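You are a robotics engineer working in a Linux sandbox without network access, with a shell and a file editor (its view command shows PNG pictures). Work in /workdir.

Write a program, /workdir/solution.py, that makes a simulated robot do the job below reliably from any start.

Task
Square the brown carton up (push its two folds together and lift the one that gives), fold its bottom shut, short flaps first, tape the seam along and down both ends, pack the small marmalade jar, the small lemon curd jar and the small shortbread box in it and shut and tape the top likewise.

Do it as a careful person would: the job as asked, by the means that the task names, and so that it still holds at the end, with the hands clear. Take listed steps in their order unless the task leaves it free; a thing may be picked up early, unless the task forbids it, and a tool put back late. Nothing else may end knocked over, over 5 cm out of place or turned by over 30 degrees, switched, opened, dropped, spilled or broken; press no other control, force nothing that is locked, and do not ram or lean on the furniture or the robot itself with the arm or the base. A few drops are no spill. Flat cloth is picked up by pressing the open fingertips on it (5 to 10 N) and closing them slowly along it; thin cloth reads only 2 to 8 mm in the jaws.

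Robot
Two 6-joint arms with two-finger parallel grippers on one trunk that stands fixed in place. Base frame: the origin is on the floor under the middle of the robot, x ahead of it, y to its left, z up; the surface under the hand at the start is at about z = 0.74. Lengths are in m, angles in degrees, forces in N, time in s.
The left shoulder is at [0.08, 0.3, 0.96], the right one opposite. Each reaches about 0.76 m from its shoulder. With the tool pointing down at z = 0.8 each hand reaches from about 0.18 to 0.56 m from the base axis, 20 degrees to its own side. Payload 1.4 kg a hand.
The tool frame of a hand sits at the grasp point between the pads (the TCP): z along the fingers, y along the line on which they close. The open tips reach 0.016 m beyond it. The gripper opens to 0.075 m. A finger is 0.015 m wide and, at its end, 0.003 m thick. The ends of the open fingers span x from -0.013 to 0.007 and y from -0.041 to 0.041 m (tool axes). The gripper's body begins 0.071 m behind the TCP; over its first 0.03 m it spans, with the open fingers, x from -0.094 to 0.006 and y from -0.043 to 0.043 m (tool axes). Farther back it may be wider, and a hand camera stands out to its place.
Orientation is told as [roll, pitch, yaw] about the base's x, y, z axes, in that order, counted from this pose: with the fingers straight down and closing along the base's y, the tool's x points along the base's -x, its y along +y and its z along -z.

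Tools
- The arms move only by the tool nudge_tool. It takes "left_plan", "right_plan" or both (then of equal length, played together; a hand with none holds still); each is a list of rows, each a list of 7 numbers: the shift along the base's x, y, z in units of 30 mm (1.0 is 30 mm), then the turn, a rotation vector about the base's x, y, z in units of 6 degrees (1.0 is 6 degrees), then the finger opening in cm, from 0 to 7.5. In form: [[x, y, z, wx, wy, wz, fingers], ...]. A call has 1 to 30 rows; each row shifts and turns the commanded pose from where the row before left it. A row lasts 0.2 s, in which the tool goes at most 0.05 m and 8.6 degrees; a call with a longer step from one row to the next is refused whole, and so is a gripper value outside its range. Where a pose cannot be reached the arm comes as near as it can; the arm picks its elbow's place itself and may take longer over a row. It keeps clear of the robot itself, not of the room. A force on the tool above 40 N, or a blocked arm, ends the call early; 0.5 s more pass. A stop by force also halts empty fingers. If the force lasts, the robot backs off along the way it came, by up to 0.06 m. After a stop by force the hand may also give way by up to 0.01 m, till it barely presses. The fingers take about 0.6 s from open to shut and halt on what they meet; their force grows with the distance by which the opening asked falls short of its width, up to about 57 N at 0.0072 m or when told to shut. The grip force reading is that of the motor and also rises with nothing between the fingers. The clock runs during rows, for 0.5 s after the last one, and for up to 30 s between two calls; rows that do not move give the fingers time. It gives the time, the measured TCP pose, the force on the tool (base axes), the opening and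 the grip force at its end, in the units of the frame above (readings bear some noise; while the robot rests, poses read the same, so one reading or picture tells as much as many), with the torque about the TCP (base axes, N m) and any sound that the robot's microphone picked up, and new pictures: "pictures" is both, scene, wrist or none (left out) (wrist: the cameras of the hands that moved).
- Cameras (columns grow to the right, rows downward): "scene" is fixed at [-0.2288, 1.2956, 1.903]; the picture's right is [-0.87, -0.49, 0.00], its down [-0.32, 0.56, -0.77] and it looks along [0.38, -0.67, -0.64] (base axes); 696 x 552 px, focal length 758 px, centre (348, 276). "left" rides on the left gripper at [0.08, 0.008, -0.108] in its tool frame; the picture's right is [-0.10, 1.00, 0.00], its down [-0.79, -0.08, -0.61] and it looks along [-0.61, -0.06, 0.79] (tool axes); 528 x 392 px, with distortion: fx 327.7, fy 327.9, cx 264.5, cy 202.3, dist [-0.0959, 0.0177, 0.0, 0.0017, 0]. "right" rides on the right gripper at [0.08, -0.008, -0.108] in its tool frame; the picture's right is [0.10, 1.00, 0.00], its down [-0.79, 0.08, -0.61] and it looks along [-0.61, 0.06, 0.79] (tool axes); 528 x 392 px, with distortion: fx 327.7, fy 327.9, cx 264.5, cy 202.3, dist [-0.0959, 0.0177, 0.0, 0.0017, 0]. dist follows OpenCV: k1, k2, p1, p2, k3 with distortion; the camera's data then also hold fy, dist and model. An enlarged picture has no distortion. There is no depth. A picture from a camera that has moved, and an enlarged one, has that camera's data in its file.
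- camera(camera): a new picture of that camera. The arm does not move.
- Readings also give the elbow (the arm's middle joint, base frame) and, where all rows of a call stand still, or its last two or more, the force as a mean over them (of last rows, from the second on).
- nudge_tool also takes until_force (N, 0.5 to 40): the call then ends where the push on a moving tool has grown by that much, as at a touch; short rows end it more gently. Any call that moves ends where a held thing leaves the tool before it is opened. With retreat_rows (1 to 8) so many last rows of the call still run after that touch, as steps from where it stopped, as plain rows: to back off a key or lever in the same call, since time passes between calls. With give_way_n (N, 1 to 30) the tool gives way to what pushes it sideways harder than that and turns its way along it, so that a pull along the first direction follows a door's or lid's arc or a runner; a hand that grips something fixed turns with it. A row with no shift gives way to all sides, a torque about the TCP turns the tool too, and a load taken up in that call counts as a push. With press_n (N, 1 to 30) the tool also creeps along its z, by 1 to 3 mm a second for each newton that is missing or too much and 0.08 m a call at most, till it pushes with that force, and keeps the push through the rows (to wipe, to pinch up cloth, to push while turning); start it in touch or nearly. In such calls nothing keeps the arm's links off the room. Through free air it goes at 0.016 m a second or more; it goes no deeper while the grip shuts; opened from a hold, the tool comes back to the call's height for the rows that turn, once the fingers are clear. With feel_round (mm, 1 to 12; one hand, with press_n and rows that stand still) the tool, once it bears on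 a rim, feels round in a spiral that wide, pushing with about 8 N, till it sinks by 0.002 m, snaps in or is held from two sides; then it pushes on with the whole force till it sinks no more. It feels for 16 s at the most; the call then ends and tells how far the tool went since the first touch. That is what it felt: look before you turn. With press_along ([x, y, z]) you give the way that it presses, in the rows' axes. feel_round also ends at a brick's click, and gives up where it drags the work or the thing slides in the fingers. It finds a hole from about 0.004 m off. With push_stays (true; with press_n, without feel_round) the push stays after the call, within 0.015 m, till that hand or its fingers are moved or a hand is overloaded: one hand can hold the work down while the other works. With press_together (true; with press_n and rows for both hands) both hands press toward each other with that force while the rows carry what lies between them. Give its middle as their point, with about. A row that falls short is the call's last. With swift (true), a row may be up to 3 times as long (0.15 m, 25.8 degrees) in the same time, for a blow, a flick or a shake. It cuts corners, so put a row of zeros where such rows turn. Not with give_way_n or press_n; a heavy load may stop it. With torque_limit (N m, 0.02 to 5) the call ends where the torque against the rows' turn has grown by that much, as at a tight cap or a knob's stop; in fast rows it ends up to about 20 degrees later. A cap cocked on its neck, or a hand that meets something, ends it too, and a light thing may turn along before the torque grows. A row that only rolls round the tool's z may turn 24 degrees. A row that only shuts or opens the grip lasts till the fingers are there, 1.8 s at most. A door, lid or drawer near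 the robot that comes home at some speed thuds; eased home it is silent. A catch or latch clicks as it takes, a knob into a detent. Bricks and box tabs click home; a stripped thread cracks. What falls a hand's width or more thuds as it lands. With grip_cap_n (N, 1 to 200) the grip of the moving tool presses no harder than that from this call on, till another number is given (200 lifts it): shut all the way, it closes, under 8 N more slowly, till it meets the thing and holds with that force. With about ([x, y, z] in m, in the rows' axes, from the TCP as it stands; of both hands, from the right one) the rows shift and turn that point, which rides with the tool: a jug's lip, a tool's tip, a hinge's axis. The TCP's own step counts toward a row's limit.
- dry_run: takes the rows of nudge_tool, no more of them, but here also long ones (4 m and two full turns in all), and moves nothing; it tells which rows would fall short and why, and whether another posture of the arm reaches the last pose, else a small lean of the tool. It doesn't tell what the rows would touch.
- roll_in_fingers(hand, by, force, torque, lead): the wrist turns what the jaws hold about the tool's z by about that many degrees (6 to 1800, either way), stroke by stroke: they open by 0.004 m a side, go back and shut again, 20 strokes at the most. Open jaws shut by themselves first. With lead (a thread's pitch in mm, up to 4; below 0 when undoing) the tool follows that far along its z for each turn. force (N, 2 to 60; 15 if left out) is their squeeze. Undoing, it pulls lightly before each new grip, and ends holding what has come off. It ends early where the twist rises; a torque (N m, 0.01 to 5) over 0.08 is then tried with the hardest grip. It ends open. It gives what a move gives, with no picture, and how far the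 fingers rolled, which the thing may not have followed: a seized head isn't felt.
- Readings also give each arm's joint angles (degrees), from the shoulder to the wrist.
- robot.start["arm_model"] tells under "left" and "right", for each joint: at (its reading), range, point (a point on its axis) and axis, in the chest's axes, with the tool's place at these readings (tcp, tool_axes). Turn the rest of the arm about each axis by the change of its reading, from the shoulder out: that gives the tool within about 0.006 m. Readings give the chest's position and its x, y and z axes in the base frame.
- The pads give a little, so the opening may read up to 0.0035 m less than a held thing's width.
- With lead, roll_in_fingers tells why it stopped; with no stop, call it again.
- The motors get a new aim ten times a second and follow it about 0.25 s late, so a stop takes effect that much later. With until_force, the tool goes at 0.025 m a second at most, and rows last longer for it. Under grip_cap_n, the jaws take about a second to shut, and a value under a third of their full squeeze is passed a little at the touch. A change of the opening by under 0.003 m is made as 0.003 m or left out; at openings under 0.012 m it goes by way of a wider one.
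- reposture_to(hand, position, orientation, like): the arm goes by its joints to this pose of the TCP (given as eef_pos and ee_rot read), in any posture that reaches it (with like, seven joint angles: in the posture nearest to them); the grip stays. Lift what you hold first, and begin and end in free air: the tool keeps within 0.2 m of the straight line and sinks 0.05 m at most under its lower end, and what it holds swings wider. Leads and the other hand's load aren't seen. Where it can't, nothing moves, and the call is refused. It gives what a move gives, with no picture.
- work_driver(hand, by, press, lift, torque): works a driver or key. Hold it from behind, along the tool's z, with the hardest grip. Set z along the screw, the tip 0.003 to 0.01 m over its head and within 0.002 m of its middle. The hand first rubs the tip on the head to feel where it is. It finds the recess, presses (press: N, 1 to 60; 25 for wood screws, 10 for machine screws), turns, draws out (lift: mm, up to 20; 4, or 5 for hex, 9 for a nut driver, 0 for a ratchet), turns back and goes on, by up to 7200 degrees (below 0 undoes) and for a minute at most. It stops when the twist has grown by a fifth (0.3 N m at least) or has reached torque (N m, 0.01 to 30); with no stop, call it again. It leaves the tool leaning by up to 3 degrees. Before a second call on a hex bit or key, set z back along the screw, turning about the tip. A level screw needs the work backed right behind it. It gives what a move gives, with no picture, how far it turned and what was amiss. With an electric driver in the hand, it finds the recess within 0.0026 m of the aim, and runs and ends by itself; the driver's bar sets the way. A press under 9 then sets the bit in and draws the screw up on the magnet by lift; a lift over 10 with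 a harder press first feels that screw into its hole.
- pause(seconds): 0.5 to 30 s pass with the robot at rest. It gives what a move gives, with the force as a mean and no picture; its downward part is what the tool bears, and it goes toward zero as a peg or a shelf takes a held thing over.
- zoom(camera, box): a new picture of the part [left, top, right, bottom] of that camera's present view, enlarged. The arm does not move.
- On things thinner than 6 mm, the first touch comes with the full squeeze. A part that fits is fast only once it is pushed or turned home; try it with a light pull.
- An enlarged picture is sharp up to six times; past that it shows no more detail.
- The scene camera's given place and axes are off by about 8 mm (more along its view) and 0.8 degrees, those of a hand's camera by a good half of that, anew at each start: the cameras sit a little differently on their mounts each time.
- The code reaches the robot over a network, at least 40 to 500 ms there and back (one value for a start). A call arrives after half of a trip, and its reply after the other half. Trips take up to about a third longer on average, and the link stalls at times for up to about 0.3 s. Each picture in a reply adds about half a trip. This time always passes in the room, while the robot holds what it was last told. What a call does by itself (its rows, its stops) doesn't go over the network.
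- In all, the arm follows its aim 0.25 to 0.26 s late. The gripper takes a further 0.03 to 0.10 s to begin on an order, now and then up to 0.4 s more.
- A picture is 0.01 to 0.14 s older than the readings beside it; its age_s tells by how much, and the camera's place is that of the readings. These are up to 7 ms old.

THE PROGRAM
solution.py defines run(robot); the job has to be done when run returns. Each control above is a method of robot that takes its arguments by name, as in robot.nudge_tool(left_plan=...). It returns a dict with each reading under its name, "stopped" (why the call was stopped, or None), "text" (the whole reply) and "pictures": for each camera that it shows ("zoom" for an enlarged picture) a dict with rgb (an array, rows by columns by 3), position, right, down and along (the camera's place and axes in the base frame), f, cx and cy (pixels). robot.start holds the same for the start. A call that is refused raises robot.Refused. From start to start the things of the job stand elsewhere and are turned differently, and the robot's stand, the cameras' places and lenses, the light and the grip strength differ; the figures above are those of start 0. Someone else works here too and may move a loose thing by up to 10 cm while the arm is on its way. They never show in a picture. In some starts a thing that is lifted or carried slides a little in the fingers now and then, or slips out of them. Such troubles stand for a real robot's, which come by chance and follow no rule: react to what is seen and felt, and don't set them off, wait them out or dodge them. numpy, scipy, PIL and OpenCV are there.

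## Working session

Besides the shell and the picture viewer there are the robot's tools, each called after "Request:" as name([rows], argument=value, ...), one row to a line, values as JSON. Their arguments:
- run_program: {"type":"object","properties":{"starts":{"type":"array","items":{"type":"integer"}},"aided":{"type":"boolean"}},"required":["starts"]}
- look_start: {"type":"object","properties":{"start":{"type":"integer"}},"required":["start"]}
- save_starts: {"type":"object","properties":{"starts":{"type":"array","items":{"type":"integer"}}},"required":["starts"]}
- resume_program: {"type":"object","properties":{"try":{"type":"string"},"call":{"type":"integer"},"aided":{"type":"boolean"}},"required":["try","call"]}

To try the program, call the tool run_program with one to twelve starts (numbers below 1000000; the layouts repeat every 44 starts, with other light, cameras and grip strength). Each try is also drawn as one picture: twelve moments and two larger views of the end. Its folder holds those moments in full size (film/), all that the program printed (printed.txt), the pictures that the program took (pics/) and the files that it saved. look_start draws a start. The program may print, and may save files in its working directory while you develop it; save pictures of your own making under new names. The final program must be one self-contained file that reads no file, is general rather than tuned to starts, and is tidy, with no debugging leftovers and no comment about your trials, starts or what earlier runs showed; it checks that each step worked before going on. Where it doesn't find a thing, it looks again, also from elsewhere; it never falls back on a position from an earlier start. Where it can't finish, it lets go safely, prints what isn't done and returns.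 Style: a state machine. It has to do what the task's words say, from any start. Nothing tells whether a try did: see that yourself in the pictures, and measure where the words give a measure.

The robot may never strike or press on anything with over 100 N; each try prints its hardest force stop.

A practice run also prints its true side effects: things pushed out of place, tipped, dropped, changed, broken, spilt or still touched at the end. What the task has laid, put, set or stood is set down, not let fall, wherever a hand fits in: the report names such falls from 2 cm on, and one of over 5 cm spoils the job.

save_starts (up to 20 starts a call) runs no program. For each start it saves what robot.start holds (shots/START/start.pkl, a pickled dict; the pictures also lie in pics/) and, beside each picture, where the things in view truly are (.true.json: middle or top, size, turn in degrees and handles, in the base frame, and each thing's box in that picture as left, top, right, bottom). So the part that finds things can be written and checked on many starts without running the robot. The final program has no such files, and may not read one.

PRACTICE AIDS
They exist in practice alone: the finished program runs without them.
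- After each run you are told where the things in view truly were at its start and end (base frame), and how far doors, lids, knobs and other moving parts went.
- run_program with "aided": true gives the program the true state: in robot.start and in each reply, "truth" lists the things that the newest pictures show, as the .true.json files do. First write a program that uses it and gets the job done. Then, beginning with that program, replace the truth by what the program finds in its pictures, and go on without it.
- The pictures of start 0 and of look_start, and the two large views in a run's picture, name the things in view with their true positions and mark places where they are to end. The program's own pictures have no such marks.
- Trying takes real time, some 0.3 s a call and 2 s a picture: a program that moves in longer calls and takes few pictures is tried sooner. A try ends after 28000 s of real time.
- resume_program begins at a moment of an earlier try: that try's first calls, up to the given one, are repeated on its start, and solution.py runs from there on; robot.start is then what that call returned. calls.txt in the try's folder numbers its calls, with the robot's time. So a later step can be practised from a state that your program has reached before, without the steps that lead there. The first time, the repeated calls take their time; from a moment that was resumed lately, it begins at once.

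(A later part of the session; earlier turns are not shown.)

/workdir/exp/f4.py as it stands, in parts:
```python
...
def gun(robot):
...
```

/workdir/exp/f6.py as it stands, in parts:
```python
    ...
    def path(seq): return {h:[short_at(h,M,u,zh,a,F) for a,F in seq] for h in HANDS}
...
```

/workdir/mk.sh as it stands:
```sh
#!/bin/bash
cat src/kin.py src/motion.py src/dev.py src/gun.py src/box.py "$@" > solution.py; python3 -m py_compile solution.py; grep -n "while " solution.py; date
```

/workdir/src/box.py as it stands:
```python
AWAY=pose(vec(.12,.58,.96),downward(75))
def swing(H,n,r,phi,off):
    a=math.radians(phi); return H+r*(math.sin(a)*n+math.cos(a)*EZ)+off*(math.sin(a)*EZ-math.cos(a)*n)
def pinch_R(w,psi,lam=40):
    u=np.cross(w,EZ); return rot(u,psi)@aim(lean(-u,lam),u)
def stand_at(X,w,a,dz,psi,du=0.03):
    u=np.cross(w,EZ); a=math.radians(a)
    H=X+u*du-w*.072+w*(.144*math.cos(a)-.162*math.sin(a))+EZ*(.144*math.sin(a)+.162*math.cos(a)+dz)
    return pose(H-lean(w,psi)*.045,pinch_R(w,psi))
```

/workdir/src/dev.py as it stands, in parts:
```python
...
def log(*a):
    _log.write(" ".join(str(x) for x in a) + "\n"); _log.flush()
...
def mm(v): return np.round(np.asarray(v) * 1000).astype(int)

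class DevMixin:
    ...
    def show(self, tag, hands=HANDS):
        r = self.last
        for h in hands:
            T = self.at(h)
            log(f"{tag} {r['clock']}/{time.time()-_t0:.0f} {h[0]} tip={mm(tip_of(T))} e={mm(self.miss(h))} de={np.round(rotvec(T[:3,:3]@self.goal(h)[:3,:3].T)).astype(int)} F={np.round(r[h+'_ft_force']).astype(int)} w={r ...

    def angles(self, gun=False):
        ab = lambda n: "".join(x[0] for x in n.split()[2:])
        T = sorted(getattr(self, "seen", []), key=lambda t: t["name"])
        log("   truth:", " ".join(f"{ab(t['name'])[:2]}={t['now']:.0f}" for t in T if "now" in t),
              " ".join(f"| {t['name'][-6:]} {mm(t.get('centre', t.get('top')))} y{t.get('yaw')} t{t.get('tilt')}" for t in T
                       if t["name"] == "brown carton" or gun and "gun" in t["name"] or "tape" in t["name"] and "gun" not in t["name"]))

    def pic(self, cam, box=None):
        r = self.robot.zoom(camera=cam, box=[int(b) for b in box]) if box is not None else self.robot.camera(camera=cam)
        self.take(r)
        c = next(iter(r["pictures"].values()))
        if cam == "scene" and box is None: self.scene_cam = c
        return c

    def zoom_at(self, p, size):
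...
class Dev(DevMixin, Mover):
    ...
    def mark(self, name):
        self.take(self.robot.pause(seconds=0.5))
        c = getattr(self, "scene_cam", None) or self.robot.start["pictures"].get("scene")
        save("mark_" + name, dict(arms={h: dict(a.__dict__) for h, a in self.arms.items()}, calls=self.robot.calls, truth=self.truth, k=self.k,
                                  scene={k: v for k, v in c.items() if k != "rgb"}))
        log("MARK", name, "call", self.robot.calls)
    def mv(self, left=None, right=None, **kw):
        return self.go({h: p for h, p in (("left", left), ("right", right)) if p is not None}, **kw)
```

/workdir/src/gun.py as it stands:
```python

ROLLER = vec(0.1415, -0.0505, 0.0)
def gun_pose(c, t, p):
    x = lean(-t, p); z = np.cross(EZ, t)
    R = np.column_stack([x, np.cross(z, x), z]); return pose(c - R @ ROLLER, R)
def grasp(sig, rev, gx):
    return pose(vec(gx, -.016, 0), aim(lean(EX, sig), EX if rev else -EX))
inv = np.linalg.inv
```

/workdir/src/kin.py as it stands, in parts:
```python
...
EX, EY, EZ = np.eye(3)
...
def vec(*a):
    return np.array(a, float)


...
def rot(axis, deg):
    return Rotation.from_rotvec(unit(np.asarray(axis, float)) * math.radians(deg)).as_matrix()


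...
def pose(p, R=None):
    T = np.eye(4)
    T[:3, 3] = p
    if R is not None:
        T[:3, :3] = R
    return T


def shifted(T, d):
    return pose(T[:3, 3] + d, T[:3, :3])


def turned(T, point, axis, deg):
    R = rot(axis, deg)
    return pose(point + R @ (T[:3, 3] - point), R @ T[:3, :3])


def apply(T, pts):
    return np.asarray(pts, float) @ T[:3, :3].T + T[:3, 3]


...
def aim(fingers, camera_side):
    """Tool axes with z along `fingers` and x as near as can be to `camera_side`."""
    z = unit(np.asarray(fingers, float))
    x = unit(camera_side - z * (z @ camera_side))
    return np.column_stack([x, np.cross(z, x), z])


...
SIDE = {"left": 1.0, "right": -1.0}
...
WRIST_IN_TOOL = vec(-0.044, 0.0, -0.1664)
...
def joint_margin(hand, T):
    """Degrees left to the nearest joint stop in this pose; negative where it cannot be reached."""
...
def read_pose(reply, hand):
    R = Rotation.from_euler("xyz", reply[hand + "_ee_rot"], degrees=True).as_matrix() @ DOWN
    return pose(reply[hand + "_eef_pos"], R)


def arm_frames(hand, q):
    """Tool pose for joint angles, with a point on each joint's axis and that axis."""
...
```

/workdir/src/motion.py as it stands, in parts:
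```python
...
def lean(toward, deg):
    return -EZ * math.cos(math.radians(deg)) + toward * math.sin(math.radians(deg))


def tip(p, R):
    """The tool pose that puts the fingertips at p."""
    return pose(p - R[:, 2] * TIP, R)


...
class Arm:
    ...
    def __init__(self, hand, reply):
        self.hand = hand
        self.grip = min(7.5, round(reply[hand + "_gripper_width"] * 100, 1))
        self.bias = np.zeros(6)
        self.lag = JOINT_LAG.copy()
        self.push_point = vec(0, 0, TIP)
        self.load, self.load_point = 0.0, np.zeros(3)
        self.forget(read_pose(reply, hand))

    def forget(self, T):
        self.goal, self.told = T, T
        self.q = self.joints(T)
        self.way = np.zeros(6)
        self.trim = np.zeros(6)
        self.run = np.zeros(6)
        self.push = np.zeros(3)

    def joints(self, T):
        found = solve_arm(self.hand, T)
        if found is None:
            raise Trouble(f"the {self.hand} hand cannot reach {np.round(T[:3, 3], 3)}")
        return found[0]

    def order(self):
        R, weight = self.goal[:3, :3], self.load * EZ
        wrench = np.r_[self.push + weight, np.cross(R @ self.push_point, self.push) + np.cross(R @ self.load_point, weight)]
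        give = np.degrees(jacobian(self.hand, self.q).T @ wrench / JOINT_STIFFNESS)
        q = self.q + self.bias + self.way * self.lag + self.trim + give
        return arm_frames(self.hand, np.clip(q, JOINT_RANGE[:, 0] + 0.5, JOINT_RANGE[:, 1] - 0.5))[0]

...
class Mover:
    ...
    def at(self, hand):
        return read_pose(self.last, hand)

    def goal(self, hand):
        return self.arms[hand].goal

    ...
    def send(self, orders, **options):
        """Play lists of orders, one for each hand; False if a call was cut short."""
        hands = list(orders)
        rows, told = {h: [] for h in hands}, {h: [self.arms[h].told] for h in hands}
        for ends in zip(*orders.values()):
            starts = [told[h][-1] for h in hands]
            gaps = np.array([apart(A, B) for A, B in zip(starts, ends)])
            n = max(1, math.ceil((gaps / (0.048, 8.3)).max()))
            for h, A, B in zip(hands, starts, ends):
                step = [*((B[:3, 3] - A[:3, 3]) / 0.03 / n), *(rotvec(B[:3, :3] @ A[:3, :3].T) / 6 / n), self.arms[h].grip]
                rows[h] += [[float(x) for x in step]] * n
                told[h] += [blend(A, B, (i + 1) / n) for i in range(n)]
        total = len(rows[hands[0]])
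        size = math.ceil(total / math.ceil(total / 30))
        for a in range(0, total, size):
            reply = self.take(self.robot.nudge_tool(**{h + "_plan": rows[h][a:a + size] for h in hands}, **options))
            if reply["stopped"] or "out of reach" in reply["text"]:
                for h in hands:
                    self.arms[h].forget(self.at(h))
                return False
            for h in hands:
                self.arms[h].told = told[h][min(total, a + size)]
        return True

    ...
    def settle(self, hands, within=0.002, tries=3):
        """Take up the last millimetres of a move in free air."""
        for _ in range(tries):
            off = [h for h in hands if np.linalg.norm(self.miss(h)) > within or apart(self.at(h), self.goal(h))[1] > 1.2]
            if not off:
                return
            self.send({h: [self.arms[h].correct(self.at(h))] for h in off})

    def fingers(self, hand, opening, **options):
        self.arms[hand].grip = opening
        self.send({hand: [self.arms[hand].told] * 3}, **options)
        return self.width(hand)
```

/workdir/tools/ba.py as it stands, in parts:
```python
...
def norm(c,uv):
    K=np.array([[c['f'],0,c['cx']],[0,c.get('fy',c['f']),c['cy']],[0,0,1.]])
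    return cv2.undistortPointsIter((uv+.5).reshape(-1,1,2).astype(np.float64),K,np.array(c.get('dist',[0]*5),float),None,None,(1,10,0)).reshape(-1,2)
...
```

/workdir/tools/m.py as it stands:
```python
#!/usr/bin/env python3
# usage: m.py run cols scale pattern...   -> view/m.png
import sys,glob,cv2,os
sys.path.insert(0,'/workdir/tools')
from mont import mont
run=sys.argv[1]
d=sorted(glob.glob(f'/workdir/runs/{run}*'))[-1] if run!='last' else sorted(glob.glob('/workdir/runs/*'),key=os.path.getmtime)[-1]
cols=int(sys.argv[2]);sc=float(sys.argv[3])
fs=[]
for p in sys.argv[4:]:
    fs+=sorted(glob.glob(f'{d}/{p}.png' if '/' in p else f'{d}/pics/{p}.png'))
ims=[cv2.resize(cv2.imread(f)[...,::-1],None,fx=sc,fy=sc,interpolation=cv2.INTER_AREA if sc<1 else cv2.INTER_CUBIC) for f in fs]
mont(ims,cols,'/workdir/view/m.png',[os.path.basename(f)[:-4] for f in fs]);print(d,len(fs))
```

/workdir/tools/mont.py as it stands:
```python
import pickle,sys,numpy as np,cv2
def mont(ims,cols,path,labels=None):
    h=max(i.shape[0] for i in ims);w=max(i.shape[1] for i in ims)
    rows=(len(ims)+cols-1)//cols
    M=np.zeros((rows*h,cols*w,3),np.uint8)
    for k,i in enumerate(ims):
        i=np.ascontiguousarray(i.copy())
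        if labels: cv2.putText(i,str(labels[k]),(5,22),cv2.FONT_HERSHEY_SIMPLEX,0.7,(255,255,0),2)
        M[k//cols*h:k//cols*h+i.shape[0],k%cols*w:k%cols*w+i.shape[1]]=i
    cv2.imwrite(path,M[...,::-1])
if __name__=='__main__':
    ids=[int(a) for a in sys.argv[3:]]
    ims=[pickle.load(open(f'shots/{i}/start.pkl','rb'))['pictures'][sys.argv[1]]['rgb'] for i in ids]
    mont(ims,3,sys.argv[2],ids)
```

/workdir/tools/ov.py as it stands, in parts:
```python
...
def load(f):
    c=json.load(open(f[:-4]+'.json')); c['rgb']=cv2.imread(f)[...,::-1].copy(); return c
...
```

View /workdir/start0/pics/000_scene.png

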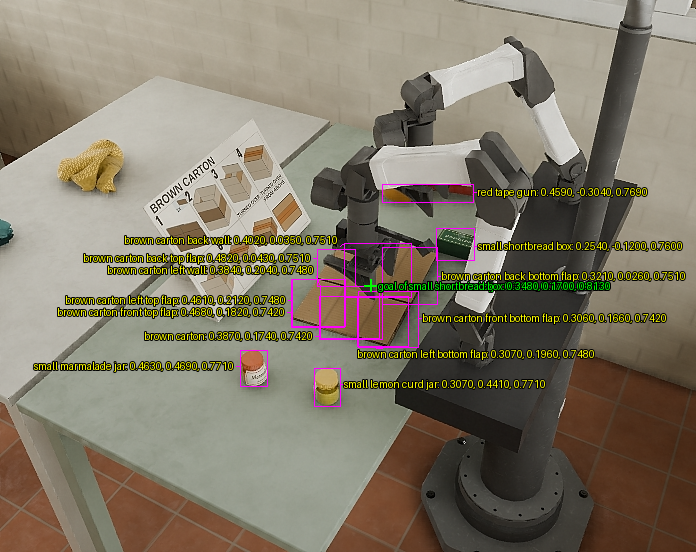

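```bash
cd /workdir && ls view shots/17 shots/17/* | head -80; python3 - <<'E'
import json,glob
f=glob.glob('shots/17/pics/*scene*.true.json')
print(f)
for t in json.load(open(f[0])): print(t)
E
```

```text
shots/17/start.pkl

shots/17:
pics
start.pkl

shots/17/pics:
000_left.json
000_left.png
000_left.true.json
000_right.json
000_right.png
000_right.true.json
000_scene.json
000_scene.png
000_scene.true.json

view:
a.png
b.png
l0.png
l1.png
m.png
m2.png
['shots/17/pics/000_scene.true.json']
time_s
things
```

```bash
cd /workdir && python3 - <<'E'
import json,glob
f=glob.glob('shots/17/pics/*scene*.true.json')
for t in json.load(open(f[0]))['things']: print(t)
E
ls runs/001*/pics runs/002*/pics runs/003*/pics | head -60
```

```text
{'name': 'brown carton', 'centre': [0.421, 0.073, 0.742], 'size': [0.2, 0.091, 0.004], 'yaw': -95.0, 'tilt': 0, 'foot_top_z': [0.74, 0.743], 'box': [339, 304, 378, 320]}
{'name': 'small marmalade jar', 'centre': [0.397, 0.376, 0.771], 'size': [0.052, 0.052, 0.062], 'yaw': 36.0, 'tilt': 0, 'foot_top_z': [0.74, 0.802], 'box': [320, 356, 347, 393]}
{'name': 'brown carton inside', 'top': [0.382, 0.076, 0.813], 'size': [0.188, 0.128], 'yaw': -95.0}
{'name': 'small lemon curd jar', 'centre': [0.524, 0.442, 0.771], 'size': [0.052, 0.052, 0.062], 'yaw': 104.0, 'tilt': 0, 'foot_top_z': [0.74, 0.802], 'box': [248, 359, 275, 397]}
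{'name': 'small shortbread box', 'centre': [0.574, -0.13, 0.76], 'size': [0.11, 0.05, 0.04], 'yaw': 68.0, 'tilt': 0, 'foot_top_z': [0.74, 0.78], 'box': [329, 199, 370, 231]}
{'name': 'brown carton back bottom flap', 'centre': [0.329, -0.06, 0.751], 'handles': [[0.299, -0.09, 0.751]], 'moves': 'turns', 'axis': [-0.08, -1.0, 0.0], 'pivot': [0.364, -0.063, 0.751], 'now': 0.0, 'shut_open': [90.0, 0.0], 'box': [404, 229, 464, 288]}
{'name': 'brown carton left bottom flap', 'centre': [0.346, 0.109, 0.748], 'handles': [[0.317, 0.089, 0.749]], 'moves': 'turns', 'axis': [-0.08, -1.0, 0.03], 'pivot': [0.382, 0.106, 0.748], 'now': 0.0, 'shut_open': [90.0, 0.0], 'box': [376, 278, 430, 328]}
{'name': 'brown carton back wall', 'centre': [0.41, -0.067, 0.751], 'moves': 'turns', 'axis': [-1.0, 0.08, 0.0], 'pivot': [0.402, -0.166, 0.749], 'now': 178.0, 'shut_open': [90.0, 0.0], 'box': [398, 217, 438, 278]}
{'name': 'brown carton front bottom flap', 'centre': [0.34, 0.079, 0.742], 'handles': [[0.315, 0.114, 0.742]], 'moves': 'turns', 'axis': [0.08, 1.0, 0.0], 'pivot': [0.376, 0.076, 0.742], 'now': 0.0, 'shut_open': [90.0, 0.0], 'box': [378, 275, 441, 330]}
{'name': 'brown carton left wall', 'centre': [0.424, 0.103, 0.748], 'moves': 'turns', 'axis': [-1.0, 0.08, 0.0], 'pivot': [0.418, 0.033, 0.749], 'now': 2.0, 'shut_open': [90.0, 0.0], 'box': [341, 270, 402, 318]}
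{'name': 'brown carton back top flap', 'centre': [0.491, -0.073, 0.751], 'handles': [[0.518, -0.075, 0.751]], 'moves': 'turns', 'axis': [0.08, 1.0, 0.0], 'pivot': [0.455, -0.07, 0.751], 'now': 0.0, 'shut_open': [90.0, 0.0], 'box': [342, 217, 403, 256]}
{'name': 'brown carton left top flap', 'centre': [0.501, 0.097, 0.748], 'handles': [[0.528, 0.095, 0.748]], 'moves': 'turns', 'axis': [0.08, 1.0, -0.03], 'pivot': [0.465, 0.1, 0.748], 'now': 0.0, 'shut_open': [90.0, 0.0], 'box': [314, 256, 366, 304]}
{'name': 'brown carton front top flap', 'centre': [0.502, 0.066, 0.742], 'handles': [[0.529, 0.064, 0.742]], 'moves': 'turns', 'axis': [-0.08, -1.0, 0.0], 'pivot': [0.467, 0.069, 0.742], 'now': 0.0, 'shut_open': [90.0, 0.0], 'box': [312, 256, 345, 304]}
{'name': 'red tape gun', 'centre': [0.532, -0.289, 0.769], 'size': [0.307, 0.125, 0.058], 'yaw': 3.0, 'tilt': 0, 'foot_top_z': [0.74, 0.798], 'handles': [[0.44, -0.312, 0.769]], 'box': [341, 146, 435, 191]}ls: cannot access 'runs/001*/pics': No such file or directory
ls: cannot access 'runs/002*/pics': No such file or directory
ls: cannot access 'runs/003*/pics': No such file or directory
```

```bash
cd /workdir && cat > tools/clear.py <<'E'
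import sys; sys.path.insert(0,'/workdir/src')
exec(open('/workdir/src/kin.py').read()); exec(open('/workdir/src/motion.py').read()); exec(open('/workdir/src/gun.py').read()); exec(open('/workdir/src/box.py').read())
np.set_printoptions(precision=3,suppress=True,linewidth=200)
def grid(x,y,z,s=.006):
    g=[np.linspace(a,b,max(2,int(abs(b-a)/s)+1)) if a!=b else [a] for a,b in (x,y,z)]
    return np.stack(np.meshgrid(*g,indexing='ij'),-1).reshape(-1,3)
ZS=[-.06,-.05,-.04,-.02,0,.016]
def gripper(g=0,skip=0):
    P=[]
    for z in np.arange(.016-skip,-.06,-.004):
        x0=np.interp(z,ZS,[-.098,-.098,-.068,-.04,-.02,-.006]); t=np.interp(z,ZS,[.026,.023,.02,.012,.008,.003])
        for s in (1,-1): P.append(grid((x0,.007),(s*g/2,s*(g/2+t)),(z,z)))
    P.append(grid((-.094,.006),(-.045,.045),(-.085,-.06),.008))
    a=np.arange(0,6.28,.25)
    for z in np.arange(-.085,-.2,-.01): P.append(np.c_[-.044+.031*np.cos(a),.031*np.sin(a),z+0*a])
    P.append(grid((.069,.101),(-.024,.024),(-.141,-.105),.008)); P.append(grid((-.02,.07),(-.012,.012),(-.133,-.117),.008))
    return np.vstack(P)
def boxdist(P,T,half):
    q=np.abs((P-T[:3,3])@T[:3,:3])-half
    return (np.linalg.norm(np.maximum(q,0),axis=1)+np.minimum(q.max(1),0)).min()
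def panels(M,u,ph,zc=.856):
    """left,right,front,back flaps + walls"""
    w=np.cross(EZ,u); out={}
    for n,o,half,dist,hz,phi in (('l',-u,.067,.102,.0415,ph[0]),('r',u,.067,.102,.0415,ph[1]),('f',-w,.099,.072,.0455,ph[2]),('b',w,.099,.072,.0455,ph[3])):
        a=np.cross(EZ,o); c=vec(M[0],M[1],zc)+o*dist; d=EZ*math.cos(math.radians(phi))-o*math.sin(math.radians(phi))
        out['w'+n]=(pose(c,np.c_[a,EZ,np.cross(a,EZ)]),vec(half+.003,hz,.002))
        out[n]=(pose(c+EZ*hz+d*.0355,np.c_[a,d,np.cross(a,d)]),vec(half,.0355,.002))
    return out
def clear(T,pan,g=0,skip=0,P=None):
    P=apply(T,gripper(g,skip) if P is None else P); return {k:int(1000*boxdist(P,*v)) for k,v in pan.items()}
def between(A,B,g=0):
    from scipy.spatial import cKDTree
    return int(1000*cKDTree(apply(A,gripper(g))).query(apply(B,gripper(g)))[0].min())
E
cat > /tmp/t.py <<'E'
exec(open('/workdir/tools/clear.py').read())
M=vec(.374,-.051,.74); u=rot(EZ,-71)@EX; w=np.cross(EZ,u)
R0=stand_at(vec(.37,-.05,.74),rot(EZ,20)@EX,0,0,0)
def pinch(o,dw,lam,phi,r=.062,cam=-1):
    H=M+o*.102+w*dw+EZ*.158; T=pose(H+EZ*r,aim(lean(w,lam),cam*w)); return turned(T,H,np.cross(o,EZ),phi)
for lam in (0,15,30,45):
  for dw in (0,.02,.04):
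    s=''
    for phi in (0,20,30,40,50):
        T=pinch(-u,dw,lam,phi); c=clear(T,panels(M,u,(phi,0,0,0)),.004); s+=f" | {phi}: m{joint_margin('left',T):.0f} f{c['f']} b{c['b']} h{between(T,R0)}"
    print(lam,dw,'up',round(joint_margin('left',pinch(-u,dw,lam,0,.1))),s)
E
python3 /tmp/t.py
```

```text
0 0 up 0  | 0: m9 f62 b23 h41 | 20: m-90 f62 b13 h1 | 30: m-90 f58 b3 h1 | 40: m-90 f38 b0 h0 | 50: m-90 f14 b0 h0
0 0.02 up -2  | 0: m8 f82 b12 h41 | 20: m-90 f74 b4 h1 | 30: m-90 f58 b-1 h1 | 40: m-90 f38 b-1 h0 | 50: m-90 f14 b-1 h0
0 0.04 up -5  | 0: m6 f92 b0 h41 | 20: m-90 f74 b-1 h1 | 30: m-90 f58 b-1 h0 | 40: m-90 f39 b-1 h0 | 50: m-90 f17 b-1 h0
15 0 up 10  | 0: m19 f57 b39 h41 | 20: m-14 f53 b30 h1 | 30: m-90 f44 b22 h0 | 40: m-90 f29 b6 h0 | 50: m-90 f19 b0 h0
15 0.02 up 10  | 0: m19 f68 b22 h41 | 20: m-17 f52 b16 h1 | 30: m-90 f38 b9 h0 | 40: m-90 f21 b0 h0 | 50: m-90 f0 b-1 h0
15 0.04 up 9  | 0: m18 f63 b5 h41 | 20: m-24 f47 b2 h1 | 30: m-90 f34 b0 h0 | 40: m-90 f17 b-1 h0 | 50: m-90 f0 b-1 h0
30 0 up 19  | 0: m28 f47 b50 h42 | 20: m-3 f37 b46 h0 | 30: m-26 f28 b41 h1 | 40: m-90 f22 b27 h0 | 50: m-90 f14 b12 h0
30 0.02 up 20  | 0: m29 f47 b30 h42 | 20: m-2 f33 b28 h0 | 30: m-90 f24 b23 h1 | 40: m-90 f18 b15 h0 | 50: m-90 f7 b-1 h0
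30 0.04 up 21  | 0: m30 f37 b11 h41 | 20: m-2 f24 b9 h0 | 30: m-90 f13 b6 h0 | 40: m-90 f0 b0 h0 | 50: m-90 f-1 b-1 h0
45 0 up 27  | 0: m36 f33 b54 h50 | 20: m7 f19 b54 h5 | 30: m-10 f7 b54 h4 | 40: m-90 f5 b51 h6 | 50: m-90 f5 b39 h5
45 0.02 up 30  | 0: m39 f31 b34 h44 | 20: m10 f29 b34 h1 | 30: m-7 f26 b34 h0 | 40: m-90 f15 b33 h1 | 50: m-90 f3 b21 h0
45 0.04 up 33  | 0: m41 f15 b14 h42 | 20: m12 f9 b14 h1 | 30: m-5 f9 b14 h0 | 40: m-90 f4 b14 h0 | 50: m-90 f0 b6 h0
```

```bash
cd /workdir && cat > /tmp/t.py <<'E'
exec(open('/workdir/tools/clear.py').read())
M=vec(.374,-.051,.74); u=rot(EZ,-71)@EX; w=np.cross(EZ,u)
R0=stand_at(vec(.37,-.05,.74),rot(EZ,20)@EX,0,0,0)
def push(phi,lam,roll,d=.018,r=.058):
    return tip(swing(M-u*.102+w*(.07-d)+EZ*.158,u,r,phi,.006),rot(u,roll)@aim(lean(u,lam),-u))
for roll in (15,30):
  for lams in ((60,50,40),(48,48,40),(48,35,25)):
    s=''
    for phi in (0,30,60,90,120,140):
        T=push(phi,np.interp(phi,(0,90,140),lams),roll); c=clear(T,panels(M,u,(phi,0,0,0)),0,.008); s+=f" | {phi}: m{joint_margin('left',T):.0f} l{c['l']} f{c['f']} b{c['b']} wl{c['wl']} h{between(T,R0)}"
    print(roll,lams,s)
E
python3 /tmp/t.py; cat runs/028_start17/log.txt | cut -c1-200 | head -50
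```

```text
15 (60, 50, 40)  | 0: m40 l4 f91 b19 wl56 h104 | 30: m47 l10 f73 b10 wl52 h68 | 60: m50 l7 f62 b7 wl45 h36 | 90: m52 l2 f55 b-1 wl30 h27 | 120: m53 l-1 f47 b-1 wl9 h33 | 140: m53 l-1 f43 b-1 wl-1 h40
15 (48, 48, 40)  | 0: m51 l1 f85 b17 wl59 h81 | 30: m55 l8 f72 b11 wl53 h51 | 60: m56 l8 f62 b7 wl47 h25 | 90: m54 l3 f55 b-1 wl31 h24 | 120: m54 l-1 f47 b-1 wl10 h31 | 140: m53 l-1 f43 b-1 wl-1 h40
15 (48, 35, 25)  | 0: m51 l1 f85 b17 wl59 h81 | 30: m59 l7 f71 b11 wl54 h43 | 60: m65 l9 f62 b9 wl49 h7 | 90: m67 l5 f55 b-1 wl40 h5 | 120: m66 l1 f47 b-1 wl23 h10 | 140: m65 l-1 f44 b-1 wl9 h16
30 (60, 50, 40)  | 0: m32 l4 f69 b22 wl55 h107 | 30: m38 l9 f52 b12 wl50 h73 | 60: m42 l6 f40 b12 wl43 h46 | 90: m43 l1 f26 b4 wl22 h34 | 120: m44 l-1 f14 b7 wl1 h43 | 140: m44 l-1 f14 b11 wl-1 h51
30 (48, 48, 40)  | 0: m41 l1 f61 b21 wl57 h85 | 30: m45 l6 f50 b13 wl52 h57 | 60: m46 l7 f40 b13 wl45 h35 | 90: m45 l1 f26 b5 wl24 h31 | 120: m45 l-1 f14 b7 wl1 h41 | 140: m44 l-1 f14 b11 wl-1 h51
30 (48, 35, 25)  | 0: m41 l1 f61 b21 wl57 h85 | 30: m49 l5 f50 b13 wl53 h50 | 60: m55 l8 f40 b14 wl47 h20 | 90: m57 l3 f26 b9 wl35 h15 | 120: m59 l0 f16 b10 wl12 h21 | 140: m59 l-1 f17 b12 wl1 h27
pre 67.7/56 l tip=[340 100 959] e=[ 6 -2  3] de=[ 0 -1  0] F=[8 0 3] w=75.1
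0 69.4/60 l tip=[352  52 955] e=[ 2 -2 -1] de=[ 0 -1  0] F=[-7  5 -3] w=75.1
   truth: bb=1 bt=2 bw=91 fb=0 ft=1 lb=2 lt=0 lw=89 rb=-0 rt=-0 rw=89 | carton [304 -74 857] y-71.0 t90
10 70.8/65 l tip=[349  48 949] e=[-4  4 -7] de=[1 1 1] F=[-7  6 -4] w=75.1
   truth: bb=1 bt=2 bw=90 fb=0 ft=1 lb=5 lt=0 lw=90 rb=-0 rt=-0 rw=90 | carton [305 -76 857] y-71.0 t90
20 72.1/70 l tip=[352  45 944] e=[ -5  10 -11] de=[2 2 2] F=[-7  8 -2] w=75.1
   truth: bb=1 bt=3 bw=89 fb=0 ft=1 lb=8 lt=0 lw=91 rb=-0 rt=-0 rw=91 | carton [306 -78 857] y-71.0 t90
45 74.0/77 l tip=[348  38 923] e=[-16  24 -21] de=[5 5 3] F=[-9 11 -2] w=74.8
   truth: bb=1 bt=3 bw=82 fb=0 ft=1 lb=14 lt=0 lw=98 rb=-0 rt=-0 rw=98 | carton [314 -95 857] y-71.0 t90
60 75.3/81 l tip=[346  34 909] e=[-16  32 -24] de=[7 5 4] F=[-11  14  -3] w=74.8
   truth: bb=0 bt=4 bw=81 fb=0 ft=1 lb=14 lt=0 lw=99 rb=-0 rt=-0 rw=99 | carton [317 -98 856] y-71.0 t90
back 77.5/87 l tip=[357  43 955] e=[ 1  3 -1] de=[1 0 1] F=[ 5 -3  3] w=75.1
   truth: bb=1 bt=4 bw=86 fb=0 ft=1 lb=5 lt=0 lw=94 rb=-0 rt=-0 rw=94 | carton [313 -87 857] y-71.0 t90
90 80.5/96 l tip=[348  24 910] e=[-7 37  5] de=[5 2 5] F=[-10  18   5] w=39.8
   truth: bb=-0 bt=4 bw=75 fb=0 ft=2 lb=12 lt=0 lw=105 rb=-0 rt=-0 rw=105 | carton [ 328 -116  856] y-72.0 t90
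120 82.3/100 l tip=[353  24 907] e=[-1 32 32] de=[ 4 -1  4] F=[-13  17  14] w=29.9
   truth: bb=-2 bt=3 bw=77 fb=0 ft=3 lb=18 lt=0 lw=103 rb=-0 rt=-0 rw=103 | carton [ 326 -116  856] y-72.0 t90
   truth: bb=-2 bt=3 bw=77 fb=0 ft=3 lb=18 lt=0 lw=103 rb=-0 rt=-0 rw=103 | carton [ 325 -116  856] y-72.0 t90
MARK left call 61
```

```bash
cd /workdir && python3 - <<'E'
s=open('src/motion.py').read()
s=s.replace("""        self.load, self.load_point = 0.0, np.zeros(3)
        self.forget(read_pose(reply, hand))

    def forget(self, T):
        self.goal, self.told = T, T
        self.q = self.joints(T)
""","""        self.load, self.load_point = 0.0, np.zeros(3)
        self.offset = np.zeros(6)
        self.forget(reply)

    def place(self, reply):
        \"\"\"Where the tool truly is at these readings.\"\"\"
        return arm_frames(self.hand, self.joints(read_pose(reply, self.hand)) + self.offset)[0]

    def forget(self, reply):
        self.goal, self.told = self.place(reply), read_pose(reply, self.hand)
        self.q = self.joints(self.goal)
""")
s=s.replace("q = self.q + self.bias +","q = self.q - self.offset + self.bias +")
s=s.replace("return read_pose(self.last, hand)\n","return self.arms[hand].place(self.last)\n")
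s=s.replace("self.arms[h].forget(self.at(h))","self.arms[h].forget(reply)")
open('src/motion.py','w').write(s)
E
cat >> src/box.py <<'E'
def cal17(d,hands=('left',)):
    for h,o in (('left',vec(0,.15,1.3,.05,.7,-1.9)),('right',vec(-.3,.7,.3,-.65,-1.8,0))):
        if h in hands:
            a=d.arms[h]; a.offset=o; a.q=a.q+o; a.goal=arm_frames(h,a.q)[0]
E
cat > exp/g1.py <<'E'
def run(robot):
    d=Dev(robot,('026','held')); cal17(d); l=['left']; d.pic('scene')
    T=d.truth; b=T['carton back bottom flap']; u=rot(EZ,T['carton']['yaw'])@EX; w=np.cross(EZ,u); M=vec(*b['pivot'])-w*.072; M[2]=.74; log('M',mm(M),b)
    def push(phi,out=0,dd=.02,r=.058):
        return tip(swing(M-u*.102+w*(.07-dd)+EZ*.158,u,r,phi,.006+out),rot(u,22)@aim(lean(u,np.interp(phi,(0,90,140),(52,48,32))),-u))
    def look(tag): d.show(tag); d.zoom_at(M+EZ*.15,.4); d.angles()
    S=lambda out: tip(M-u*(.108+out)-w*.055+EZ*.14,rot(u,15)@aim(lean(u,52),-u))
    d.mv(left=[shifted(S(.08),EZ*.06),S(.05)],grip=0,free=True); d.settle(l,.003,1)
    d.mv(left=S(-.004),step=.008); look('pre')
    d.mv(left=[S(.025),push(0,.02)],step=.02); d.settle(l); look('off'); d.pic('left')
    F=lambda phi,f: (push(phi),f*(u*math.cos(math.radians(phi))-EZ*math.sin(math.radians(phi))))
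    d.mv(left=push(0),step=.008); look(0)
    for a,f in ((8,3),(16,5),(30,6),(45,6),(60,6)):
        d.mv(left=F(a,f),step=.008); look(a)
    d.mv(left=[push(50),push(35),push(20),push(0,.01)],step=.012); look('back'); d.pic('left')
    d.mark('x')
E
./mk.sh exp/g1.py
```

```text
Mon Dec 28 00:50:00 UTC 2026
```

Request:
resume_program(try="026_start17", call=40, aided=true)

```text
start 17: the program ran to its end; ended at 89 s after 27 calls; force stops 0; side effects: gr carton back bottom is still touched; picture: runs/032_start17/film.png
truly, at the start (base frame, m): brown carton middle [0.421, 0.073, 0.742], turned -95.0 degrees; small marmalade jar middle [0.397, 0.376, 0.771], turned 36.0 degrees; brown carton inside top [0.382, 0.076, 0.813], turned -95.0 degrees; small lemon curd jar middle [0.524, 0.442, 0.771], turned 104.0 degrees; small shortbread box middle [0.574, -0.13, 0.76], turned 68.0 degrees; brown carton back bottom flap middle [0.329, -0.06, 0.751], turned to 0.0 degrees (shut 90.0, open 0.0); brown carton left bottom flap middle [0.346, 0.109, 0.748], turned to 0.0 degrees (shut 90.0, open 0.0); brown carton back wall middle [0.41, -0.067, 0.751], turned to 178.0 degrees (shut 90.0, open 0.0); brown carton front bottom flap middle [0.34, 0.079, 0.742], turned to 0.0 degrees (shut 90.0, open 0.0); brown carton left wall middle [0.424, 0.103, 0.748], turned to 2.0 degrees (shut 90.0, open 0.0); brown carton back top flap middle [0.491, -0.073, 0.751], turned to 0.0 degrees (shut 90.0, open 0.0); brown carton left top flap middle [0.501, 0.097, 0.748], turned to 0.0 degrees (shut 90.0, open 0.0); brown carton front top flap middle [0.502, 0.066, 0.742], turned to 0.0 degrees (shut 90.0, open 0.0); red tape gun middle [0.532, -0.289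, 0.769], turned 3.0 degrees
truly, at the end (base frame, m): brown carton middle [0.302, -0.063, 0.857], turned -71.0 degrees; small marmalade jar middle [0.397, 0.376, 0.771], turned 36.0 degrees; small lemon curd jar middle [0.524, 0.442, 0.771], turned 104.0 degrees; small shortbread box middle [0.574, -0.13, 0.76], turned 68.0 degrees; brown carton back bottom flap middle [0.441, -0.028, 0.938], turned to 0.7 degrees (shut 90.0, open 0.0); brown carton left bottom flap middle [0.342, 0.036, 0.93], turned to 26.0 degrees (shut 90.0, open 0.0); brown carton right bottom flap middle [0.405, -0.141, 0.934], turned to -0.0 degrees (shut 90.0, open 0.0); brown carton back wall middle [0.441, -0.028, 0.856], turned to 95.3 degrees (shut 90.0, open 0.0); brown carton left wall middle [0.338, 0.051, 0.857], turned to 84.7 degrees (shut 90.0, open 0.0); brown carton right wall middle [0.405, -0.141, 0.856], turned to 84.7 degrees (shut 90.0, open 0.0); brown carton front bottom flap middle [0.302, -0.063, 0.938], turned to 0.0 degrees (shut 90.0, open 0.0); brown carton back top flap middle [0.439, -0.028, 0.775], turned to 3.5 degrees (shut 90.0, open 0.0); brown carton left top flap middle [0.338, 0.051, 0.779], turned to 0.0 degrees (shut 90.0, open 0.0); brown carton right top flap middle [0.405, -0.142, 0.779], turned to -0.0 degrees (shut 90.0, open 0.0); brown carton front top flap middle [0.302, -0.063, 0.775], turned to 1.2 degrees (shut 90.0, open 0.0); red tape gun middle [0.532, -0.289, 0.769], turned 3.0 degrees
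truly, parts that move: brown carton back bottom flap turns from 90 (shut) to 0 (open) degrees: 0 at the start, 0 to 0.9 on the way, 0.7 at the end; brown carton left bottom flap turns from 90 (shut) to 0 (open) degrees: 0 at the start, 0 to 55.2 on the way, 26 at the end; brown carton back wall turns from 90 (shut) to 0 (open) degrees: 178 at the start, 84.1 to 178 on the way, 95.3 at the end; brown carton front bottom flap turns from 90 (shut) to 0 (open) degrees: 0 at the start, 0 to 0 on the way, 0 at the end; brown carton left wall turns from 90 (shut) to 0 (open) degrees: 2 at the start, 2 to 95.9 on the way, 84.7 at the end; brown carton back top flap turns from 90 (shut) to 0 (open) degrees: 0 at the start, 0 to 3.5 on the way, 3.5 at the end; brown carton left top flap turns from 90 (shut) to 0 (open) degrees: 0 at the start, 0 to 0 on the way, 0 at the end; brown carton front top flap turns from 90 (shut) to 0 (open) degrees: 0 at the start, 0 to 1.3 on the way, 1.2 at the end
```

```bash
cd /workdir && ./L | cut -c1-220; tools/m.py last 4 0.5 '*zoom*' '*left*'
```

```text
M [372 -51 740] {'name': 'brown carton back bottom flap', 'centre': [0.44, -0.028, 0.938], 'handles': [[0.45, -0.058, 0.965]], 'moves': 'turns', 'axis': [0.33, -0.94, 0.0], 'pivot': [0.44, -0.028, 0.902], 'now': 0.7, 'sh
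pre 70.5/25 l tip=[289  26 884] e=[ 3 -3  4] de=[-1 -1  0] F=[-4  7  0] w=0.0
pre 70.5/25 r tip=[446 -41 941] e=[2 3 6] de=[2 0 0] F=[-5 -2  8] w=2.7
   truth: bb=1 bt=2 bw=84 fb=0 ft=1 lb=0 lt=0 lw=96 rb=-0 rt=-0 rw=96 | carton [310 -89 857] y-71.0 t90
off 76.1/40 l tip=[378  86 959] e=[0 0 3] de=[0 0 0] F=[ 6 -2  1] w=0.0
off 76.1/40 r tip=[446 -41 941] e=[2 3 6] de=[2 0 0] F=[-5 -2  8] w=2.7
   truth: bb=1 bt=3 bw=95 fb=0 ft=1 lb=0 lt=0 lw=85 rb=-0 rt=-0 rw=85 | carton [301 -63 857] y-71.0 t90
0 77.9/47 l tip=[384  70 955] e=[ 0  3 -1] de=[0 0 1] F=[-7  6 -3] w=0.0
0 77.9/47 r tip=[446 -41 941] e=[2 3 6] de=[2 0 0] F=[-6 -3  9] w=2.7
   truth: bb=1 bt=3 bw=95 fb=0 ft=1 lb=2 lt=0 lw=85 rb=-0 rt=-0 rw=85 | carton [301 -63 857] y-71.0 t90
8 79.3/52 l tip=[389  57 962] e=[ 2 -3  5] de=[-1 -1  0] F=[-7  8 -2] w=0.0
8 79.3/52 r tip=[446 -41 941] e=[2 3 6] de=[2 0 0] F=[-6 -2  9] w=2.7
   truth: bb=1 bt=3 bw=95 fb=0 ft=1 lb=10 lt=0 lw=85 rb=-0 rt=-0 rw=85 | carton [301 -64 857] y-71.0 t90
16 80.6/57 l tip=[392  48 960] e=[ 3 -3  5] de=[-1 -1  0] F=[-6  8 -1] w=0.0
16 80.6/57 r tip=[446 -41 941] e=[2 3 6] de=[2 0 0] F=[-5 -2  9] w=2.7
   truth: bb=1 bt=3 bw=91 fb=0 ft=1 lb=16 lt=0 lw=89 rb=-0 rt=-0 rw=89 | carton [304 -73 857] y-71.0 t90
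30 82.0/62 l tip=[396  34 954] e=[ 3 -5  3] de=[-1 -1  0] F=[-5  8  0] w=0.0
30 82.0/62 r tip=[446 -41 941] e=[2 3 6] de=[2 0 0] F=[-5 -1 10] w=2.7
   truth: bb=1 bt=3 bw=91 fb=0 ft=1 lb=29 lt=0 lw=89 rb=-0 rt=-0 rw=89 | carton [304 -73 857] y-71.0 t90
45 83.5/66 l tip=[400  23 946] e=[ 2 -4  3] de=[-1 -1  0] F=[-6  7  1] w=0.0
45 83.5/66 r tip=[446 -41 941] e=[2 3 6] de=[2 0 0] F=[-5 -2  9] w=2.7
   truth: bb=1 bt=3 bw=91 fb=0 ft=1 lb=42 lt=0 lw=89 rb=-0 rt=-0 rw=89 | carton [305 -73 857] y-71.0 t90
60 84.9/71 l tip=[403  13 934] e=[ 2 -4  2] de=[-1 -1  0] F=[-5  6  3] w=0.0
60 84.9/71 r tip=[446 -41 941] e=[2 3 6] de=[2 0 0] F=[-4 -2  9] w=2.7
   truth: bb=1 bt=4 bw=91 fb=0 ft=1 lb=55 lt=0 lw=89 rb=-0 rt=-0 rw=89 | carton [304 -72 857] y-71.0 t90
back 87.6/80 l tip=[383  74 960] e=[ 2 -2  4] de=[ 0 -1  0] F=[ 6 -5  1] w=0.0
back 87.6/80 r tip=[447 -41 941] e=[2 3 6] de=[2 0 0] F=[-5 -1  9] w=2.7
   truth: bb=1 bt=4 bw=95 fb=0 ft=1 lb=26 lt=0 lw=85 rb=-0 rt=-0 rw=85 | carton [302 -63 857] y-71.0 t90
MARK x call 67
/workdir/runs/032_start17 11
```

View /workdir/view/m.png

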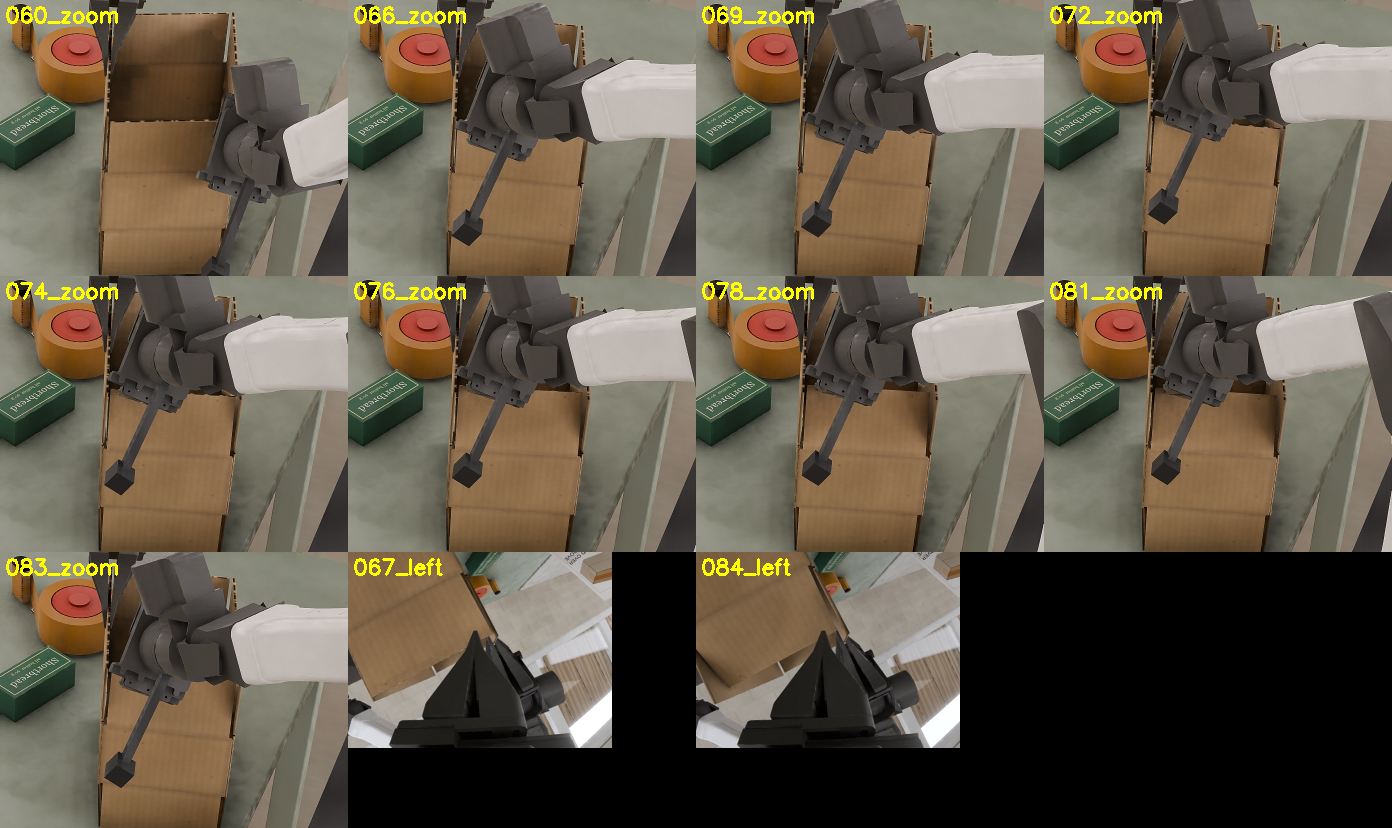

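```bash
cd /workdir
cat >> src/box.py <<'E'
def frame(d):
    T=d.truth; u=rot(EZ,T['carton']['yaw'])@EX; w=np.cross(EZ,u); M=(vec(*T['carton back wall']['centre'])+vec(*T['carton']['centre']))/2; M[2]=.74
    return M,u,w
def short_pose(h,M,u,phi,out=0,dd=.02,r=.058,zh=.158):
    s=SIDE[h]; w=np.cross(EZ,u)
    return tip(swing(M-s*u*.102+w*(.07-dd)+EZ*zh,s*u,r,phi,.006+out),rot(u,22)@aim(lean(s*u,np.interp(phi,(0,90,140),(52,48,32))),-s*u))
def normal(n,phi): return n*math.cos(math.radians(phi))-EZ*math.sin(math.radians(phi))
def hold_pose(h,M,u,phi=0,r=.048,du=.03,zh=.162,lam=42):
    s=SIDE[h]; w=np.cross(EZ,u); H=M-s*u*du+w*.072+EZ*zh
    return turned(pose(H+EZ*r,aim(lean(s*u,lam),-s*u)),H,u,phi)
def front_pose(M,u,phi,out=0,du=.05,r=.055,zh=.162,beta=40):
    w=np.cross(EZ,u); t=rot(EZ,-beta)@-u
    return tip(swing(M+u*du-w*.072+EZ*zh,w,r,phi,.006+out),aim(lean(t,50),-t))
E
cat > /tmp/t.py <<'E'
exec(open('/workdir/tools/clear.py').read())
M=vec(.372,-.051,.74); u=rot(EZ,-71)@EX; w=np.cross(EZ,u)
L0=hold_pose('left',M,u); print('hold',joint_margin('left',L0),joint_margin('left',hold_pose('left',M,u,r=.1)))
for phi in (0,30,60,90,120):
    T=short_pose('right',M,u,phi); print(phi,round(joint_margin('right',T)),clear(T,panels(M,u,(90,phi,0,0)),0,.008),between(T,L0))
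for phi in (0,30,60,90):
    T=front_pose(M,u,phi); print(phi,round(joint_margin('right',T)),clear(T,panels(M,u,(85,85,phi,0)),0,.008),between(T,L0),apply(T,vec(.1,0,-.14)))
R=T
for phi in (0,30,50,65,75):
    T=hold_pose('left',M,u,phi); print(phi,round(joint_margin('left',T)),clear(T,panels(M,u,(85,85,90,phi)),.004),between(T,R),apply(T,vec(.1,0,-.14)),apply(T,WRIST_IN_TOOL))
E
python3 /tmp/t.py
```

```text
hold 56.511817219442975 44.94620550250596
0 5 {'wl': 218, 'l': 153, 'wr': 57, 'r': 2, 'wf': 120, 'f': 75, 'wb': 59, 'b': 21} 96
30 14 {'wl': 187, 'l': 124, 'wr': 52, 'r': 8, 'wf': 103, 'f': 61, 'wb': 53, 'b': 14} 64
60 21 {'wl': 159, 'l': 94, 'wr': 46, 'r': 7, 'wf': 84, 'f': 51, 'wb': 35, 'b': 13} 40
90 24 {'wl': 142, 'l': 74, 'wr': 29, 'r': 2, 'wf': 67, 'f': 40, 'wb': 15, 'b': 0} 34
120 29 {'wl': 134, 'l': 72, 'wr': 11, 'r': -1, 'wf': 56, 'f': 29, 'wb': 15, 'b': 1} 34
0 42 {'wl': 163, 'l': 101, 'wr': 71, 'r': 55, 'wf': 55, 'f': 0, 'wb': 158, 'b': 141} 99 [ 0.249 -0.295  0.981]
30 46 {'wl': 160, 'l': 97, 'wr': 66, 'r': 48, 'wf': 51, 'f': 6, 'wb': 131, 'b': 113} 78 [ 0.275 -0.286  0.976]
60 47 {'wl': 153, 'l': 88, 'wr': 52, 'r': 30, 'wf': 45, 'f': 5, 'wb': 103, 'b': 90} 62 [ 0.297 -0.279  0.958]
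90 45 {'wl': 147, 'l': 78, 'wr': 32, 'r': 4, 'wf': 33, 'f': 4, 'wb': 84, 'b': 71} 63 [ 0.306 -0.275  0.932]
0 57 {'wl': 80, 'l': 28, 'wr': 123, 'r': 58, 'wf': 131, 'f': 74, 'wb': 31, 'b': 0} 63 [0.376 0.16  0.987] [0.405 0.075 1.103]
30 60 {'wl': 63, 'l': 22, 'wr': 120, 'r': 54, 'wf': 80, 'f': 52, 'wb': 30, 'b': 0} 19 [0.335 0.146 0.976] [0.31  0.042 1.076]
50 46 {'wl': 36, 'l': 14, 'wr': 117, 'r': 49, 'wf': 46, 'f': 20, 'wb': 30, 'b': 0} 19 [0.314 0.138 0.957] [0.259 0.025 1.031]
65 39 {'wl': 12, 'l': -1, 'wr': 102, 'r': 43, 'wf': 15, 'f': -1, 'wb': 29, 'b': 0} 27 [0.303 0.135 0.938] [0.232 0.016 0.987]
75 26 {'wl': 8, 'l': -1, 'wr': 94, 'r': 28, 'wf': 0, 'f': -1, 'wb': 29, 'b': 0} 40 [0.298 0.133 0.924] [0.221 0.012 0.954]
```

```bash
cd /workdir && python3 - <<'E'
s=open('src/box.py').read()
s=s.replace("rot(u,22)@aim(lean(s*u,np.interp(phi,(0,90,140),(52,48,32))),-s*u))","rot(u,10)@aim(lean(t,np.interp(phi,(0,90,140),(52,46,32))),-t))").replace("    s=SIDE[h]; w=np.cross(EZ,u)\n    return tip(swing(M-s*u*.102","    s=SIDE[h]; w=np.cross(EZ,u); t=rot(EZ,s*20)@(s*u)\n    return tip(swing(M-s*u*.102")
open('src/box.py','w').write(s)
E
cat > exp/g2.py <<'E'
def run(robot):
    d=Dev(robot,('032','x')); l=['left']; r=['right']; d.pic('scene'); M,u,w=frame(d); M=vec(.372,-.051,.74)
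    def look(tag): d.show(tag); d.zoom_at(M+EZ*.15,.45); d.angles()
    P=lambda h,phi,f=0,**k: (short_pose(h,M,u,phi,**k),f*normal(SIDE[h]*u,phi))
    d.mv(left=[P('left',20),P('left',40,3)]+[P('left',a,6) for a in (55,70,85,100,115)],step=.012); look('L115')
    d.mv(left=[P('left',100,3),P('left',80),P('left',70,out=.02),shifted(P('left',60,out=.02)[0],EZ*.03-u*.06)],step=.02); look('back')
    G=d.goal('right'); d.mv(right=G); d.fingers('right',5)
    d.mv(right=[shifted(G,-G[:3,2]*.05+u*.01),shifted(G,EZ*.04+u*.14-w*.03)],grip=5); cal17(d,r); look('free'); M,u,w=frame(d)
    H=hold_pose('left',M,u); d.mv(left=[shifted(H,-H[:3,2]*.07)],grip=5,free=True); d.settle(l,.003,1)
    d.mv(left=H,step=.015); d.fingers('left',0); d.mv(left=(H,-EZ*4)); look('held'); M,u,w=frame(d)
    k=dict(dd=.035)
    d.mv(right=[shifted(P('right',0,out=.04,**k)[0],EZ*.02),P('right',0,out=.02,**k)],grip=0,free=True); d.settle(r,.003,1)
    d.mv(right=[P('right',0,**k),P('right',15,4,**k)]+[P('right',a,6,**k) for a in (30,45,60,75,90,105,115)],step=.012); look('R115')
    Q=lambda phi,f=0,**k: (front_pose(M,u,phi,**k),f*normal(w,phi))
    d.mv(right=[P('right',100,3,**k),P('right',80,**k),P('right',70,out=.02,**k),shifted(P('right',30,out=.02,**k)[0],EZ*.04),shifted(Q(0,out=.025)[0],EZ*.04),Q(0,out=.025)],step=.025); d.settle(r,.003,1); look('front0')
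    d.mark('shorts')
    d.mv(right=[Q(0),Q(15,5)]+[Q(a,8) for a in (30,45,60,75,92)],step=.012); look('front90')
    d.mv(left=[(hold_pose('left',M,u,a),-EZ*3) for a in (15,30,45,60)],step=.012); look('twist')
    G=d.goal('left'); d.mv(left=G,grip=1.5,rest=2); d.mv(left=shifted(G,-G[:3,2]*.05+EZ*.02),step=.012); look('out')
    d.k.update(M=M,u=u); d.mark('twisted')
E
./mk.sh exp/g2.py
```

```text
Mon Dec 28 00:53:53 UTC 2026
```

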